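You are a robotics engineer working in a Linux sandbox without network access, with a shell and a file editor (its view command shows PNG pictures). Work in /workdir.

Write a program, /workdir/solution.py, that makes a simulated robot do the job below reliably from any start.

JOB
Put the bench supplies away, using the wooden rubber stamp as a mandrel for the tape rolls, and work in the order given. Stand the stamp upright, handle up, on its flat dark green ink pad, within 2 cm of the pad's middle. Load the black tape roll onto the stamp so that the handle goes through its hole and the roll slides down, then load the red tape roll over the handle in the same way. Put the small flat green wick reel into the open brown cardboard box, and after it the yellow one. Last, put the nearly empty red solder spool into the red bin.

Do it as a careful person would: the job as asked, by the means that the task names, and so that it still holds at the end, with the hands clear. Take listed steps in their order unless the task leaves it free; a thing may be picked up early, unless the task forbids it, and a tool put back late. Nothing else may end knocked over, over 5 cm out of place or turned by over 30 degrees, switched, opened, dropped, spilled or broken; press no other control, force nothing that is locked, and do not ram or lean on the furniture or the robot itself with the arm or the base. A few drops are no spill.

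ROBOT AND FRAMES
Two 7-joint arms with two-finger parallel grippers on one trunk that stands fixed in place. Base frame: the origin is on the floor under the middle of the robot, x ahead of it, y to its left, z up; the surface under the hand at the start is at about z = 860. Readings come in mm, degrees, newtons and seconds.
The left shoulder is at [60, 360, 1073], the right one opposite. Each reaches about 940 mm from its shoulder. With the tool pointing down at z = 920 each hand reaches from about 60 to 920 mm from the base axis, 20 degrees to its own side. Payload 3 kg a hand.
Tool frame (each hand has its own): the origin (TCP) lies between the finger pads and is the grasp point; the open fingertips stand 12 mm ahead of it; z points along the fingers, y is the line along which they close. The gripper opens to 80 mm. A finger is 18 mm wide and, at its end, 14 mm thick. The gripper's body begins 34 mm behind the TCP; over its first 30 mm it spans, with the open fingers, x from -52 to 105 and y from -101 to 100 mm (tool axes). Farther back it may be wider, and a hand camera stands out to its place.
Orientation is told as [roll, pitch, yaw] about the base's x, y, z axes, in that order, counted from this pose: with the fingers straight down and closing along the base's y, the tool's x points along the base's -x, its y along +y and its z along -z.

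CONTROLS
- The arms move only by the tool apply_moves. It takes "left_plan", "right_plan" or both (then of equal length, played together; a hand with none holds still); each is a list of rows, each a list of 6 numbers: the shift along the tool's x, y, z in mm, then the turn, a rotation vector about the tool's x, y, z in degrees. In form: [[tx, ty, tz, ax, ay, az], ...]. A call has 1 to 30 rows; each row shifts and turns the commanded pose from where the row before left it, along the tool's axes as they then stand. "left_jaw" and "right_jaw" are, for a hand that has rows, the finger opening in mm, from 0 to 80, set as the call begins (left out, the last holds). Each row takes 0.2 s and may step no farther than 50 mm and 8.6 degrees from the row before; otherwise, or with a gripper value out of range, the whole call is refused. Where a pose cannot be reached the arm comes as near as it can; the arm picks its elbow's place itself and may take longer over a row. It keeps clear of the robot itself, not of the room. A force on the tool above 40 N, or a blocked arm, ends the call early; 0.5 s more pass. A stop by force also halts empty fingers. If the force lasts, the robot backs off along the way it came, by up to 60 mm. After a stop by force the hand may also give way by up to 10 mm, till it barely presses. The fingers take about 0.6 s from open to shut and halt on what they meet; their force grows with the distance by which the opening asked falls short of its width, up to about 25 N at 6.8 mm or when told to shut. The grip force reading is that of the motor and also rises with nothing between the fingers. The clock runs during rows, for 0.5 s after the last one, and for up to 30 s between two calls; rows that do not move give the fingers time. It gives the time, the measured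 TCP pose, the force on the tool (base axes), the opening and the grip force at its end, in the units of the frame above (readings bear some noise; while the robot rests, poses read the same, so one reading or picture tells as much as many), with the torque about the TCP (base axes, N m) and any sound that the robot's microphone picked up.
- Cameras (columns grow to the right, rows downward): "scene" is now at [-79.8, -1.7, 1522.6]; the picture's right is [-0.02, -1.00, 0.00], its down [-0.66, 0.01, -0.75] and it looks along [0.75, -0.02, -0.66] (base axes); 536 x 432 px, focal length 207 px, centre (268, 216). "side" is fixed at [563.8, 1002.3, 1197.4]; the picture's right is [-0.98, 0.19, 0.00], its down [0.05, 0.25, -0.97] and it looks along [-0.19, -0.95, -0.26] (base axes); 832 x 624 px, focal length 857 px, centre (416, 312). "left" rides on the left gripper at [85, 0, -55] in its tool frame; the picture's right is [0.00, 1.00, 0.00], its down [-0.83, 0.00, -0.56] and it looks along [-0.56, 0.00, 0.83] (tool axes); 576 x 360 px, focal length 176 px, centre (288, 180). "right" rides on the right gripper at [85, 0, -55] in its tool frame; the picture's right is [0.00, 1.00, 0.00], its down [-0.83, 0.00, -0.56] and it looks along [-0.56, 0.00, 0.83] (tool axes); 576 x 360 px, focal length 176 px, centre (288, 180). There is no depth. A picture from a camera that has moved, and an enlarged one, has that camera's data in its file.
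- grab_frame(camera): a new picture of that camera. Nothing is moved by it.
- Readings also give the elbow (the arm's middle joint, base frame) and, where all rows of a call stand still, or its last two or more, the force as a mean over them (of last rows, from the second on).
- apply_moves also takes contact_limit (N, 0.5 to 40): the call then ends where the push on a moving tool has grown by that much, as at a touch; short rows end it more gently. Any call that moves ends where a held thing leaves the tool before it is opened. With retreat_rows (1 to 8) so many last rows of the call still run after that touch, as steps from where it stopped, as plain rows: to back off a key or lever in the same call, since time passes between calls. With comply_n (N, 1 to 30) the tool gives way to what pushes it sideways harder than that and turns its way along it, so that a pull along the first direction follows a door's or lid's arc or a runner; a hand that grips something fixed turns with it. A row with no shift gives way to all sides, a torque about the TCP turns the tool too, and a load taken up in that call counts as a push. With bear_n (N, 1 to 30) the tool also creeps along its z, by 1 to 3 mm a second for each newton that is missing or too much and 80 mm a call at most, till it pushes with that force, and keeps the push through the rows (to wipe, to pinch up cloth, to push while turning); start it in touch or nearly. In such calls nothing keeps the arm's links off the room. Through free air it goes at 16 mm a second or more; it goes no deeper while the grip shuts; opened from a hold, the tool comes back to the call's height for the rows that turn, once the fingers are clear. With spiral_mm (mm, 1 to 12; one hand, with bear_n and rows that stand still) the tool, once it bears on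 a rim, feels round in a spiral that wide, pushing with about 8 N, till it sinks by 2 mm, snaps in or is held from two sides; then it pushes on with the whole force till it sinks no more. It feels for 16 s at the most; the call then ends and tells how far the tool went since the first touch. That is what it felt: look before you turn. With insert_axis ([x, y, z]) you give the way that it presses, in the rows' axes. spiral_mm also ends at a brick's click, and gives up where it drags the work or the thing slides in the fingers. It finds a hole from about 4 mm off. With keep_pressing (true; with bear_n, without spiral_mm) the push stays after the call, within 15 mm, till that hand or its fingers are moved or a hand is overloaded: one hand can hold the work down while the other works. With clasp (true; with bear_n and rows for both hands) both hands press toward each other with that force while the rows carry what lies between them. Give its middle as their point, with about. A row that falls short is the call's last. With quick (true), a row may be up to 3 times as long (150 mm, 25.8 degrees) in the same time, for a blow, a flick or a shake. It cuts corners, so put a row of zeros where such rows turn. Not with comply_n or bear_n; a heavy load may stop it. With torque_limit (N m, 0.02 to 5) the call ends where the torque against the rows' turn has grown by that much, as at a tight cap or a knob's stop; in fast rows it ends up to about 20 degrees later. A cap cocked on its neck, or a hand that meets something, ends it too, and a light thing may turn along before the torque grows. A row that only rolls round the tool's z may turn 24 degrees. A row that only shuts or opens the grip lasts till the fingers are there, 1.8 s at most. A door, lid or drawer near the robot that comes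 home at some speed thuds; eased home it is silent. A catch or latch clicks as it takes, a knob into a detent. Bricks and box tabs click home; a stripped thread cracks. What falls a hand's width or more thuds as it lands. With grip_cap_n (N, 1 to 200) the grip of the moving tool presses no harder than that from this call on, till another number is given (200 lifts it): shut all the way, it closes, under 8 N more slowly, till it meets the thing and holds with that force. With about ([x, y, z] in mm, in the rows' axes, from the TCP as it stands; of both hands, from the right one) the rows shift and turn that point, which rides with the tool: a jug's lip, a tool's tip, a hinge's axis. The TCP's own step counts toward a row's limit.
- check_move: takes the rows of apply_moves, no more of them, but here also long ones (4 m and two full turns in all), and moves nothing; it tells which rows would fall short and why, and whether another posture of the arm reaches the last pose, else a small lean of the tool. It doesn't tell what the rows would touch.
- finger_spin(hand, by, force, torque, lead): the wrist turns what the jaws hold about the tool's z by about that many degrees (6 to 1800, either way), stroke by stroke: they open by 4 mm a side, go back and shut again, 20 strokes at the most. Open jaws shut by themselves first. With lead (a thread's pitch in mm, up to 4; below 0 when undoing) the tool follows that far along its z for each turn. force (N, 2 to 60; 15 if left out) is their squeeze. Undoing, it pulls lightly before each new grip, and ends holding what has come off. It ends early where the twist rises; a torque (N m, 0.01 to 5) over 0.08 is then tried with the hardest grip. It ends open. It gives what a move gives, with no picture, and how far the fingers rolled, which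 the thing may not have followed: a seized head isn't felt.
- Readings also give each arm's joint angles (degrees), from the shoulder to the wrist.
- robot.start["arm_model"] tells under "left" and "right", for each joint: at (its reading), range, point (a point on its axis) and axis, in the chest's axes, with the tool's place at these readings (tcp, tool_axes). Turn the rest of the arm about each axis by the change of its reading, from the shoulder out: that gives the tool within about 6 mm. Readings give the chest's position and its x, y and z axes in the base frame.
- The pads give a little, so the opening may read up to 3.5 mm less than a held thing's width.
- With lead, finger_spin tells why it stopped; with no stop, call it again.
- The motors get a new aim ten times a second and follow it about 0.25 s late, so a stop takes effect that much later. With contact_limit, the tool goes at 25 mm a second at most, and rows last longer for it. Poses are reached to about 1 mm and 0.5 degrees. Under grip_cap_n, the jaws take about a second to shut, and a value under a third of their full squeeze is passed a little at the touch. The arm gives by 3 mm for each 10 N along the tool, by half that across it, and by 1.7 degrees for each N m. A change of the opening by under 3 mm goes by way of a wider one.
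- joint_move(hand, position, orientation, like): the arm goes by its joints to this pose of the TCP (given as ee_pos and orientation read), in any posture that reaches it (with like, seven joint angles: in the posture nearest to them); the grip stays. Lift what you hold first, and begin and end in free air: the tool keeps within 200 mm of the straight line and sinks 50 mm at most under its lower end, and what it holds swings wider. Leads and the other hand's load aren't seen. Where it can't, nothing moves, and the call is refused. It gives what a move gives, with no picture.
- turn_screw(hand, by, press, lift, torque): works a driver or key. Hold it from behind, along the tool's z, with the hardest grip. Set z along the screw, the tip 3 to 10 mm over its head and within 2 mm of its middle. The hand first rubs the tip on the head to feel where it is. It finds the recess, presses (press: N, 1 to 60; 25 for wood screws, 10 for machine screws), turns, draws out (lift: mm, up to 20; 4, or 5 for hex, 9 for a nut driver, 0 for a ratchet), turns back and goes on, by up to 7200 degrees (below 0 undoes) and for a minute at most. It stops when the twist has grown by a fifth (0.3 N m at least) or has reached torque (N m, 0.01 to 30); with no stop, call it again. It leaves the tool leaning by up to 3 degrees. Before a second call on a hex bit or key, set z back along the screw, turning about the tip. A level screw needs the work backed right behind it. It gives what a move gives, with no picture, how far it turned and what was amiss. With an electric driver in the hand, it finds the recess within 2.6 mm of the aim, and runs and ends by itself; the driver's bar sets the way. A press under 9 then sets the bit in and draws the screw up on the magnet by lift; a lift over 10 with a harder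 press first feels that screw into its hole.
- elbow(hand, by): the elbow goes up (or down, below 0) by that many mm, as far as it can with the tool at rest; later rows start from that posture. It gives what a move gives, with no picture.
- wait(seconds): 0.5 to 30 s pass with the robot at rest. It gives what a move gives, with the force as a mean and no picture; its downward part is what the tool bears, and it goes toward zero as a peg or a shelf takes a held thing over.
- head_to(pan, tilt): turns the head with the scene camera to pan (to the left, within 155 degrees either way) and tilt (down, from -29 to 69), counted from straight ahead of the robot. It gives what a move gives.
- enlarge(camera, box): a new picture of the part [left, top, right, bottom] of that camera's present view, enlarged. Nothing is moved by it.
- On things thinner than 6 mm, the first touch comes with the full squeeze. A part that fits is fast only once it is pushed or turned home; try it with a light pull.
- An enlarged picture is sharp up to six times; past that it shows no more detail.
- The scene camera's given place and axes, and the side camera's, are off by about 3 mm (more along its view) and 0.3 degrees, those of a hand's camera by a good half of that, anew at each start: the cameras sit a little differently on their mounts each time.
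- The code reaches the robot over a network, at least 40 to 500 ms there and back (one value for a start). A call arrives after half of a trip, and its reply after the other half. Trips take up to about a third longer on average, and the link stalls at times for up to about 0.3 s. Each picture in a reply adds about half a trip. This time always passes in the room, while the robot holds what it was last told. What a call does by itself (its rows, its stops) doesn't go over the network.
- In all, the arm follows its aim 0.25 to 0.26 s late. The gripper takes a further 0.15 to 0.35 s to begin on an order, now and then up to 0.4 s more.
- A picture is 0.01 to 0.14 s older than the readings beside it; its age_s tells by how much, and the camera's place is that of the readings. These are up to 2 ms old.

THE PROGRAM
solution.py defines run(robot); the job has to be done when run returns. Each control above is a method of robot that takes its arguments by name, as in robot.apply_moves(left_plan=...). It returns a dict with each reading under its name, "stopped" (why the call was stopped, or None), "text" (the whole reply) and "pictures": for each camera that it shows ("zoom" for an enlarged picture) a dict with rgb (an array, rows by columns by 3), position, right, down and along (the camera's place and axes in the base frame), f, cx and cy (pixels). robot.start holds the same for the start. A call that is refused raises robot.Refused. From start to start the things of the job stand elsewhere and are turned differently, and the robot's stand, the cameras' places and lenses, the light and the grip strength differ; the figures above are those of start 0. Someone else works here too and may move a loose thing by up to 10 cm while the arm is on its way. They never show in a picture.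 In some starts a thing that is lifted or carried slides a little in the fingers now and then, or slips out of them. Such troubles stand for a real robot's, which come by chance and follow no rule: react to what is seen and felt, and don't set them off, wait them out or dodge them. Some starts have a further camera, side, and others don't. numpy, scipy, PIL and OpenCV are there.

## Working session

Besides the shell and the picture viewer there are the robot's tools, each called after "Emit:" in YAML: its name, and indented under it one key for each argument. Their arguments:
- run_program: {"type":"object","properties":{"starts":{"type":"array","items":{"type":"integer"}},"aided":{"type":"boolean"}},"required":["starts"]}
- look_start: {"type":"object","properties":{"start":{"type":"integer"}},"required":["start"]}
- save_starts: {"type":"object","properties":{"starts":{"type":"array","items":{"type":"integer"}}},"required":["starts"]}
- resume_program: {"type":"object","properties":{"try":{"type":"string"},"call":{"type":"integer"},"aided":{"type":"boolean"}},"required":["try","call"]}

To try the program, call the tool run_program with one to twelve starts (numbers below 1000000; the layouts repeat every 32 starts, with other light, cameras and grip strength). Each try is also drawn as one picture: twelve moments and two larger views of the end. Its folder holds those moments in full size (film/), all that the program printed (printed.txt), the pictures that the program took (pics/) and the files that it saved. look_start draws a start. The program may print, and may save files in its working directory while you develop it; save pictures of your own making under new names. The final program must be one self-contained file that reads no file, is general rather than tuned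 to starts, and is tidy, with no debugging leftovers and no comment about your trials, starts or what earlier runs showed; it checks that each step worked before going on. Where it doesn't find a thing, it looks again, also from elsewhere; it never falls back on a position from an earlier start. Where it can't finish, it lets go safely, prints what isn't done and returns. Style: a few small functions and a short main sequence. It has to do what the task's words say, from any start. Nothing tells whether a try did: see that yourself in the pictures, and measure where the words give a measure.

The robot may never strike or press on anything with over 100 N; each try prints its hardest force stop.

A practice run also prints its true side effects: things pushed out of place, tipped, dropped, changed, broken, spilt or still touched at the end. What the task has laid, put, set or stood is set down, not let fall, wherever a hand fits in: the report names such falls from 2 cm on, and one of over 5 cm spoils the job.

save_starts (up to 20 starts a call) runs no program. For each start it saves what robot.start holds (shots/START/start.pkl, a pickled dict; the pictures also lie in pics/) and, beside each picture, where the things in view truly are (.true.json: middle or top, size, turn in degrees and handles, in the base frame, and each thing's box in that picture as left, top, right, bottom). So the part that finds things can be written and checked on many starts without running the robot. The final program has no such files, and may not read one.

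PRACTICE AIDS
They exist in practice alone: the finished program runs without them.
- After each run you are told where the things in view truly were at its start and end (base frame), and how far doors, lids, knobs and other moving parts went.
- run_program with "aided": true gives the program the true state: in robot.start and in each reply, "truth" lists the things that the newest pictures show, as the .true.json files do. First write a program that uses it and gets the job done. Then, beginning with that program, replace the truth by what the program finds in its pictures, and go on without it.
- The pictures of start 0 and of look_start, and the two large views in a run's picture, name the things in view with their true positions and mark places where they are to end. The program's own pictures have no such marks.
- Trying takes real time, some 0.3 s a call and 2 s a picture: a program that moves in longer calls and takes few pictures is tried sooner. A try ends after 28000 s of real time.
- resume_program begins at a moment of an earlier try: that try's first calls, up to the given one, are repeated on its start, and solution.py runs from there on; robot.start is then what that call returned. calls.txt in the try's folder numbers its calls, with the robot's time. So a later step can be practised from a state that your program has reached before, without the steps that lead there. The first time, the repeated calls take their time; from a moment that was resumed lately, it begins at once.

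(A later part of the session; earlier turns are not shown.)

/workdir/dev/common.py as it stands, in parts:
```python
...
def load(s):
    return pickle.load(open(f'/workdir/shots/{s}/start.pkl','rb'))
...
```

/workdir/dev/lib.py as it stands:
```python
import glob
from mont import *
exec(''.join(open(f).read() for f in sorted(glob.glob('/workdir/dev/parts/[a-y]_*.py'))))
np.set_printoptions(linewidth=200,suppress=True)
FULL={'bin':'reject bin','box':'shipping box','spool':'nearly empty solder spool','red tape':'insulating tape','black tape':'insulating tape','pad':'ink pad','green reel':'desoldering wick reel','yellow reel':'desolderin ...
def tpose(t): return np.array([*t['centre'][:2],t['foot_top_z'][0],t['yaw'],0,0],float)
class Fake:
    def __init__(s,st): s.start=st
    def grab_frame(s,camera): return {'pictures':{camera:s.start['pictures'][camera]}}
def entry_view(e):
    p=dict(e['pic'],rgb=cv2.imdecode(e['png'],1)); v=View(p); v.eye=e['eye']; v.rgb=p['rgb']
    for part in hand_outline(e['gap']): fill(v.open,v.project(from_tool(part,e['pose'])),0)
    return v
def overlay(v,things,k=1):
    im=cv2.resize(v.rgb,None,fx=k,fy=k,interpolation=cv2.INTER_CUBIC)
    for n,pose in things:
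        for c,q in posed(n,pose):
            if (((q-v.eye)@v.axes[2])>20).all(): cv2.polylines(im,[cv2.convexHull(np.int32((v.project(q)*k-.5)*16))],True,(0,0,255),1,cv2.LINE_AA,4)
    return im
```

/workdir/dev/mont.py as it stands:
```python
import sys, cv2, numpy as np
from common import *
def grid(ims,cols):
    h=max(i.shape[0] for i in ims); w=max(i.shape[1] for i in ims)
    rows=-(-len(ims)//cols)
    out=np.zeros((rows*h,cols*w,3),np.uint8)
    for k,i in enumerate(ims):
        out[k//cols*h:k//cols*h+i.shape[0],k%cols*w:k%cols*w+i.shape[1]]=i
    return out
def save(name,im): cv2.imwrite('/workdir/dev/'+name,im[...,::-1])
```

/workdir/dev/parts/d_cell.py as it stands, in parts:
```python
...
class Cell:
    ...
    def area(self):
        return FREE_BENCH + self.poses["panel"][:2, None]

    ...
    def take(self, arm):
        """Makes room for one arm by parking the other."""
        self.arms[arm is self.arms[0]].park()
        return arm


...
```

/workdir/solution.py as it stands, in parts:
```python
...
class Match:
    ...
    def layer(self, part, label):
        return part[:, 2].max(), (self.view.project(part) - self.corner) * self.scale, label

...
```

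View /workdir/dev/m1.png

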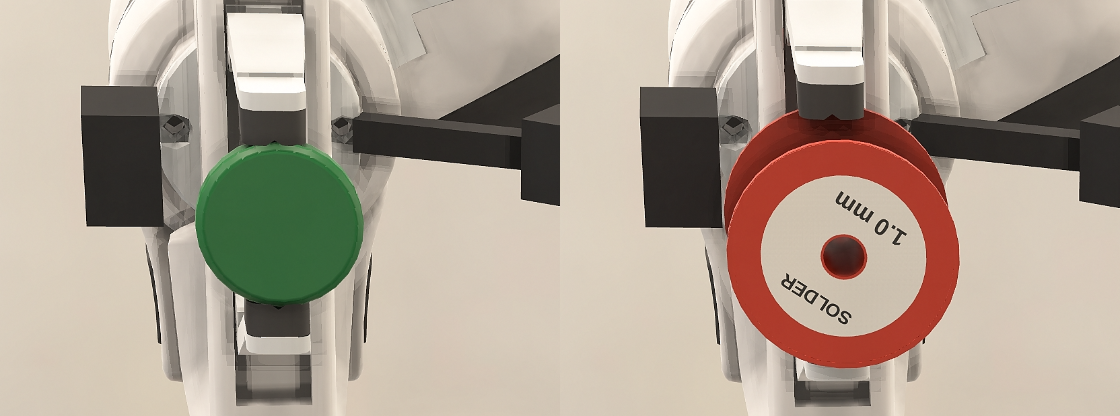

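```bash
cd /workdir/dev; cp -r parts parts_v1; cat > parts/a_shapes.py <<'E'
"""Put the bench supplies away: stamp on its pad, tapes on the stamp, reels in the box, spool in the bin.

Things are found by fitting their shapes to the colours in the hand cameras' pictures.
Lengths are in mm and angles in degrees, in the base frame. A pose is [x, y, z, roll, pitch, yaw],
of a hand's grasp point or of a thing's middle.
"""
import itertools
from collections import namedtuple

import cv2
import numpy as np
from scipy.spatial import ConvexHull
from scipy.spatial.transform import Rotation

BENCH = 860.0
CARRY = 950.0
HOVER = 1000.0

# What goes where, how high over the bench that bears it, and how far off its middle it may be.
Step = namedtuple("Step", "thing target height slack")
STEPS = [Step("stamp", "pad", 10.5, 14), Step("black tape", "stamp", 23, 14), Step("red tape", "stamp", 23, 14),
         Step("green reel", "box", 4, 45), Step("yellow reel", "box", 4, 45), Step("spool", "bin", 4, 30)]

# The grasp point over the thing's foot, its width there, the fingers' opening and force, the hand's greatest lean.
Grip = namedtuple("Grip", "height width opening force lean")
GRIPS = {"stamp": Grip(27.8, 11, 50, 12, 14), "lying stamp": Grip(47, 25, 50, 200, 66),
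         "black tape": Grip(17, 61, 80, 200, 66), "red tape": Grip(17, 61, 80, 200, 66),
         "green reel": Grip(14, 45, 64, 200, 66), "yellow reel": Grip(14, 45, 64, 200, 66),
         "spool": Grip(42, 61, 80, 200, 66)}


# ---------------------------------------------------------------- shapes

def drum(*rings, y=0.0):
    """Corner points of a round convex body, from (radius, height) rings."""
    a = np.linspace(0, 2 * np.pi, 28, endpoint=False)
    return np.vstack([np.c_[r * np.cos(a), y + r * np.sin(a), np.full_like(a, z)] for r, z in rings])


def block(xs, ys, zs):
    return np.array(list(itertools.product(xs, ys, zs)), float)


def tape(colour):
    return [(colour, drum((31, 0), (31, 19))), ("core", drum((20.3, 19))), ("core", drum((20.3, 0)))]


def reel(colour):
    return [(colour, drum((21.5, 0), (23, 2), (23, 7), (21.5, 9))), ("label", drum((16, 9)))]


def flange(outer, inner):
    return [("red", drum((31, outer), (31, inner))), ("label", drum((22, outer))),
            ("red", drum((6, outer + (outer - inner) / 20)))]


def tray(colour, x, y, z):
    walls = [block((s * x, s * (x - 3)), (-y, y), (0, z)) for s in (1, -1)]
    walls += [block((-x, x), (s * y, s * (y - 3)), (0, z)) for s in (1, -1)]
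    return [(colour, part) for part in [block((-x, x), (-y, y), (0, 3))] + walls]


def finger_pad(side):
    return "black", np.vstack([block((-9, 9), (side * 40.5, side * 49), (17.5,)),
                               block((-6, 6), (side * 40, side * 49.3), (0,))])


# Each shape is a list of convex parts with their colours, the first in the colour that is looked for.
SHAPES = {
    "fingers": [finger_pad(1), finger_pad(-1)],
    "panel": [("red", drum((19, 81), (19, 90), (13, 92.5))), ("red", drum((12, 59), (12, 62), (2, 80), y=65))],
    "bin": tray("red", 55, 40, 35),
    "box": tray("wood", 60, 42.5, 40),
    "spool": flange(42, 40) + flange(0, 2) + [("any", drum((18, 2), (18, 40)))],
    "red tape": tape("red"),
    "black tape": tape("black"),
    "pad": [("green", block((-27.6, 27.6), (-18.6, 18.6), (8, 10.5)))],
    "green reel": reel("green"),
    "yellow reel": reel("yellow"),
    "stamp": [("wood", block((-20, 20), (-8.8, 8.8), (12,))), ("any", block((-20, 20), (-8.8, 8.8), (3, 12))),
              ("wood", drum((5.1, 12), (5.1, 33))), ("wood", drum((5.1, 33), (12.5, 47), (10.7, 60)))],
}
HALF = {name: max(part[:, 2].max() for _, part in parts) / 2 for name, parts in SHAPES.items()}
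THINGS = [name for name in SHAPES if name != "fingers"]
TRAYS = ("bin", "box")
OBLONG = TRAYS + ("pad", "stamp")

# The fixed equipment and the free bench before it, counted from under the panel's emergency stop.
EQUIPMENT = [block((-55, 55), (-110, 320), (0, 52)),      # control panel
             block((-16, 16), (45, 305), (0, 80)),        # its switches
             block((-22, 22), (-22, 22), (0, 93)),        # emergency stop
             block((25, 160), (355, 1400), (0, 95)),      # conveyor
             block((-35, 25), (775, 910), (0, 90)),       # air cylinders and hoses
             block((-90, -40), (1215, 1265), (0, 900))]   # post
FREE_BENCH = np.array([[-345, -20], [-110, 1200]])


def axes(pose):
    return Rotation.from_euler("xyz", pose[..., 3:], degrees=True).as_matrix()


def pose_of(point, matrix):
    roll, yaw = np.arctan2(matrix[2, 1], matrix[2, 2]), np.arctan2(matrix[1, 0], matrix[0, 0])
    return np.r_[point, np.degrees([roll, np.arcsin(np.clip(-matrix[2, 0], -1, 1)), yaw])]


def nudged(pose, change):
    """A pose after a shift and a turn (a rotation vector), both in base axes."""
    if not change[3:].any():
        return pose + change
    return pose_of(pose[:3] + change[:3], Rotation.from_rotvec(change[3:], degrees=True).as_matrix() @ axes(pose))


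def levelled(pose):
    return np.r_[pose[:3], 180 * np.round(pose[3:5] / 180), pose[5]]


def at_height(pose, z):
    return np.r_[pose[:2], z, pose[3:]]


def apart(a, b):
    return float(np.hypot(*(a[:2] - b[:2])))


def posed(name, pose):
    """The parts of a shape in the base frame."""
    turn = axes(pose)
    return [(colour, (part - [0, 0, HALF[name]]) @ turn.T + pose[:3]) for colour, part in SHAPES[name]]


def corners(name, pose):
    return np.vstack([part for _, part in posed(name, pose)])


def top(name, pose):
    return corners(name, pose)[:, 2].max()


def resting(name, pose, z=BENCH):
    """The pose raised or lowered until the thing rests at that height."""
    return at_height(pose, pose[2] + z - min(corners(name, pose)[:, 2].min(), pose[2] - HALF[name] * axes(pose)[2, 2]))


def upward(name, pose):
    """The axis of a thing; the round ones may be either way up."""
    axis = axes(pose)[:, 2]
    return -axis if axis[2] < 0 and name not in OBLONG else axis


def tilt(name, pose):
    return np.degrees(np.arccos(np.clip(upward(name, pose)[2], -1, 1)))


def beside(points, part):
    """How far points lie outside a part, seen from above (below 0: over it)."""
    edges = ConvexHull(part[:, :2], qhull_options="QJ").equations
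    return (points[..., :2] @ edges[:, :2].T + edges[:, 2]).max(-1)


def clearance(points, parts):
    """For each set of points, the least room to the parts when it comes straight down."""
    room = np.full(points.shape[:-2], 50.0)
    for part in parts:
        if beside(points[..., 0, :], part).min() < 300:
            room = np.minimum(room, np.maximum(beside(points, part), points[..., 2] - part[:, 2].max()).min(-1))
    return room
E
cat > parts/b_vision.py <<'E'


# ---------------------------------------------------------------- seeing

BACK, OWN, MARK, UNKNOWN = range(4)
PATCH = 200
GOOD = 0.58
SLIDES = np.eye(6)[:2]
SPIN, TIPS = 2 * np.eye(6)[5], 2 * np.eye(6)[3:5]


def ramp(value, low, high):
    return np.clip((value - low) / (high - low), 0, 1)


def colour_maps(rgb):
    """How far each pixel has each colour (0 to 1), with the bench's grey taken as white."""
    rgb = np.float32(rgb)
    grey = rgb[(rgb.min(2) > 0.7 * rgb.max(2)) & (rgb.max(2) > 70) & (rgb.max(2) < 250)]
    white = np.percentile(grey, 60, axis=0) if len(grey) > 500 else np.full(3, 180)
    hue, sat, value = cv2.split(cv2.cvtColor(rgb / np.float32(white), cv2.COLOR_RGB2HSV))

    def tint(middle, width, full):
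        off = np.abs((hue - middle + 180) % 360 - 180)
        return ramp(off, width + 3, width - 3) * ramp(sat, 0.3 * full, 0.7 * full)

    return {"red": tint(-2, 17, 0.6), "wood": tint(27, 11, 0.5), "yellow": tint(53, 13, 0.6),
            "green": tint(135, 40, 0.3) * ramp(value, 0.1, 0.2), "core": tint(38, 16, 0.4),
            "black": ramp(value, 0.6, 0.45) * ramp(sat, 0.2, 0.1)}


def fill(canvas, pixels, label):
    fixed = np.int32(np.clip(pixels - 0.5, -3e4, 3e4) * 16)
    cv2.fillConvexPoly(canvas, cv2.convexHull(fixed), label, shift=4)


def sample(image, pixels):
    return cv2.remap(image, np.float32(pixels - 0.5), None, cv2.INTER_LINEAR)


class View:
    """One picture, sorted into colours, with its camera."""

    def __init__(self, picture):
        self.eye = np.array(picture["position"], float)
        self.axes = np.array([picture["right"], picture["down"], picture["along"]], float)
        self.focal, self.centre = picture["f"], np.array([picture["cx"], picture["cy"]])
        self.colours = colour_maps(picture["rgb"])
        self.open = np.ones(picture["rgb"].shape[:2], np.uint8)

    def project(self, points):
        local = (points - self.eye) @ self.axes.T
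        return self.centre + self.focal * local[..., :2] / np.maximum(local[..., 2:], 1)

    def ways(self, pose):
        """Pose changes that move a thing across, down and deeper into the picture."""
        ray = (pose[:3] - self.eye) / np.linalg.norm(pose[:3] - self.eye)
        return [np.r_[way, 0, 0, 0] for way in (self.axes[0], np.cross(ray, self.axes[0]), 2 * ray)]


class Match:
    """Compares one shape with a patch of a view, among the parts of the other things."""

    def __init__(self, view, name, pose, others, margin):
        self.view, self.name, self.colour = view, name, SHAPES[name][0][0]
        pixels = view.project(corners(name, pose))
        per_mm = view.focal / max((pose[:3] - view.eye) @ view.axes[2], 30)
        size = np.ptp(pixels, axis=0).max() + 2 * margin * per_mm
        self.corner, self.scale = (pixels.min(0) + pixels.max(0) - size) / 2, PATCH / size
        self.halo = 2 * int(6 * per_mm * self.scale) + 3
        grid = self.corner + (np.dstack(np.mgrid[:PATCH, :PATCH][::-1]) + 0.5) / self.scale
        self.seen, self.open = sample(view.colours[self.colour], grid), sample(view.open, grid) > 0
        core = sample(view.colours["core"], grid) if "tape" in name else 0
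        self.costs = np.stack([self.seen, 1 - self.seen, self.seen - core, np.full_like(self.seen, 0.3)]) * self.open
        self.cells = np.arange(PATCH * PATCH)
        self.backdrop = []
        for colour, part in others:
            alike = colour == self.colour or (colour, self.colour) == ("core", "wood")
            outline = self.outline(part)
            if (outline.max(0) > 0).all() and (outline.min(0) < PATCH).all():
                self.backdrop.append((part[:, 2].max(), outline, UNKNOWN if alike else BACK))

    def outline(self, part):
        return (self.view.project(part) - self.corner) * self.scale

    def draw(self, pose, alone=False):
        """What each pixel of the patch should show: near parts cover far ones, and high things low ones."""
        labels, parts = {self.colour: OWN, "any": UNKNOWN}, posed(self.name, pose)
        if self.name not in TRAYS:
            parts.sort(key=lambda item: -np.linalg.norm(item[1].mean(0) - self.view.eye))
        heights = itertools.accumulate((part[:, 2].max() for _, part in parts), max)
        layers = [(z, self.outline(part), labels.get(colour, MARK)) for z, (colour, part) in zip(heights, parts)]
        canvas = np.zeros((PATCH, PATCH), np.uint8)
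        for _, outline, label in sorted(layers + ([] if alone else self.backdrop), key=lambda layer: layer[0]):
            fill(canvas, outline, label)
        return canvas

    def cost(self, pose):
        return self.costs.take(self.draw(pose).ravel().astype(int) * PATCH * PATCH + self.cells).sum()

    def refine(self, pose, ways, steps):
        """Walks downhill along the given pose changes, in ever shorter steps."""
        least = self.cost(pose)
        for step in steps:
            for _ in range(10):
                before = least
                for way in ways:
                    for trial in (nudged(pose, step * way), nudged(pose, -step * way)):
                        cost = self.cost(trial)
                        if cost < least:
                            pose, least = trial, cost
                            break
                if least == before:
                    break
        return pose

    def quality(self, pose):
        """Near 1 where the colour fills the shape, but neither its labels nor its surroundings."""
        labels, whole = self.draw(pose), self.draw(pose, alone=True)
        own, marks = (labels == OWN) & self.open, (labels == MARK) & self.open
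        if own.sum() < max(0.25 * (whole == OWN).sum(), 50):
            return 0.0
        halo = (cv2.dilate(whole, np.ones((self.halo, self.halo))) > 0) & (labels == BACK) & self.open
        stray = np.array([self.seen[region].mean() for region in (marks, halo) if region.sum() > 20])
        if self.colour == "black":
            stray = np.maximum(stray - 0.15, 0)  # the bench's slots and shadows are dark too
        return float(self.seen[own].mean() * np.prod(1 - stray))


def fit(view, name, starts, others, free=False):
    """The best pose near the given ones, with its quality. Only a free fit changes height and tilt."""
    pose = starts[0]
    ways = [*view.ways(pose), *TIPS] if free else list(SLIDES)
    if name in OBLONG or free:
        ways.append(SPIN)
    match = Match(view, name, pose, others, margin=25)
    pose = min((match.refine(start, ways, (8, 4)) for start in starts), key=match.cost)
    match = Match(view, name, pose, others, margin=12)
    pose = match.refine(pose, ways, (2, 1, 0.5, 0.25))
    return pose, match.quality(pose) if BENCH - 12 < pose[2] < BENCH + 110 else 0.0


def stances(name, x, y, free):
    """The ways in which a thing may rest on the bench at a place; if free, also toppled."""
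    turns = [(0, yaw) for yaw in ((0, 45, 90, 135) if name in OBLONG else (0,))]
    if free:
        turns += [(88, yaw) for yaw in range(0, 360, 45)] + ([(180, 0)] if "reel" in name else [])
    return [resting(name, np.array([x, y, 0, roll, 0, yaw])) for roll, yaw in turns]


def search(view, name, area, others, free=False):
    """The best pose anywhere in an area [[x0, x1], [y0, y1]] of the bench, with its quality."""
    colour, part = SHAPES[name][0]
    x, y = np.meshgrid(np.arange(*area[0], 4.0), np.arange(*area[1], 4.0), indexing="ij")
    unclaimed = view.open.copy()
    for other, points in others:
        if other in (colour, "core"):
            fill(unclaimed, view.project(points), 0)
    places = np.dstack([x, y, np.full_like(x, BENCH + 1.4 * HALF[name])])
    density = sample(view.colours[colour] * unclaimed, view.project(places))
    density = cv2.GaussianBlur(density, (0, 0), 1 + np.ptp(part[:, 1]) / 10)
    best = None, 0.0
    for _ in range(5):
        i, j = np.unravel_index(density.argmax(), density.shape)
        if density[i, j] < 0.08 or best[1] > 0.85:
            break
        pose, quality = fit(view, name, stances(name, x[i, j], y[i, j], free), others, free)
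        if quality > best[1] and all(beside(pose, points) > 0 for other, points in others if other == colour):
            best = pose, quality
        density[np.hypot(x - x[i, j], y - y[i, j]) < 55] = 0
    return best
E
cat > conv.py <<'E'
from lib import *
def newpose(n,p):  # poses of the first logs: foot, spin, heading, tilt
    R=Rotation.from_euler("ZYZ",[p[4],p[5],p[3]-p[4]],degrees=True).as_matrix()
    return pose_of(p[:3]+R[:,2]*HALF[n],R)
def logs(pat):
    for d in sorted(glob.glob(f'../runs/{pat}')):
        L=pickle.load(open(d+'/log.pkl','rb'))
        if int(d.split('/')[-1][:3])<12:
            for e in L: e['poses']={n:newpose(n,p) for n,p in e['poses'].items()}
        yield d.split('/')[-1],L
def true_of(e,n,near):
    c=[t for t in e['truth'] if t['name']==FULL[n]]
    return min(c,key=lambda t:np.linalg.norm(near[:3]-t['centre'])) if c else None
E
python - <<'E'
import pickle
L=pickle.load(open('/workdir/runs/007_start9/log.pkl','rb'))
print([t for t in L[31]['truth'] if t['name']=='rubber stamp'])
print([t for t in L[0]['truth'] if t['name'] in('insulating tape','nearly empty solder spool','desoldering wick reel')])
E
```

```text
[{'name': 'rubber stamp', 'centre': [595.0, 343.0, 871.0], 'size': [40.0, 26.0, 60.0], 'yaw': 11.0, 'tilt': 85, 'foot_top_z': [856.0, 887.0]}]
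[{'name': 'insulating tape', 'centre': [698.0, 245.0, 869.0], 'size': [62.0, 62.0, 19.0], 'yaw': 35.0, 'tilt': 0, 'foot_top_z': [860.0, 879.0]}, {'name': 'insulating tape', 'centre': [697.0, 106.0, 869.0], 'size': [62.0, 62.0, 19.0], 'yaw': -113.0, 'tilt': 0, 'foot_top_z': [860.0, 879.0]}, {'name': 'desoldering wick reel', 'centre': [461.0, 46.0, 864.0], 'size': [46.0, 45.0, 9.0], 'yaw': 76.0, 'tilt': 0, 'foot_top_z': [860.0, 869.0]}, {'name': 'desoldering wick reel', 'centre': [607.0, 21.0, 864.0], 'size': [46.0, 45.0, 9.0], 'yaw': -171.0, 'tilt': 0, 'foot_top_z': [860.0, 869.0]}, {'name': 'nearly empty solder spool', 'centre': [492.0, -319.0, 881.0], 'size': [62.0, 59.0, 42.0], 'yaw': 7.0, 'tilt': 0, 'foot_top_z': [860.0, 902.0]}]
```

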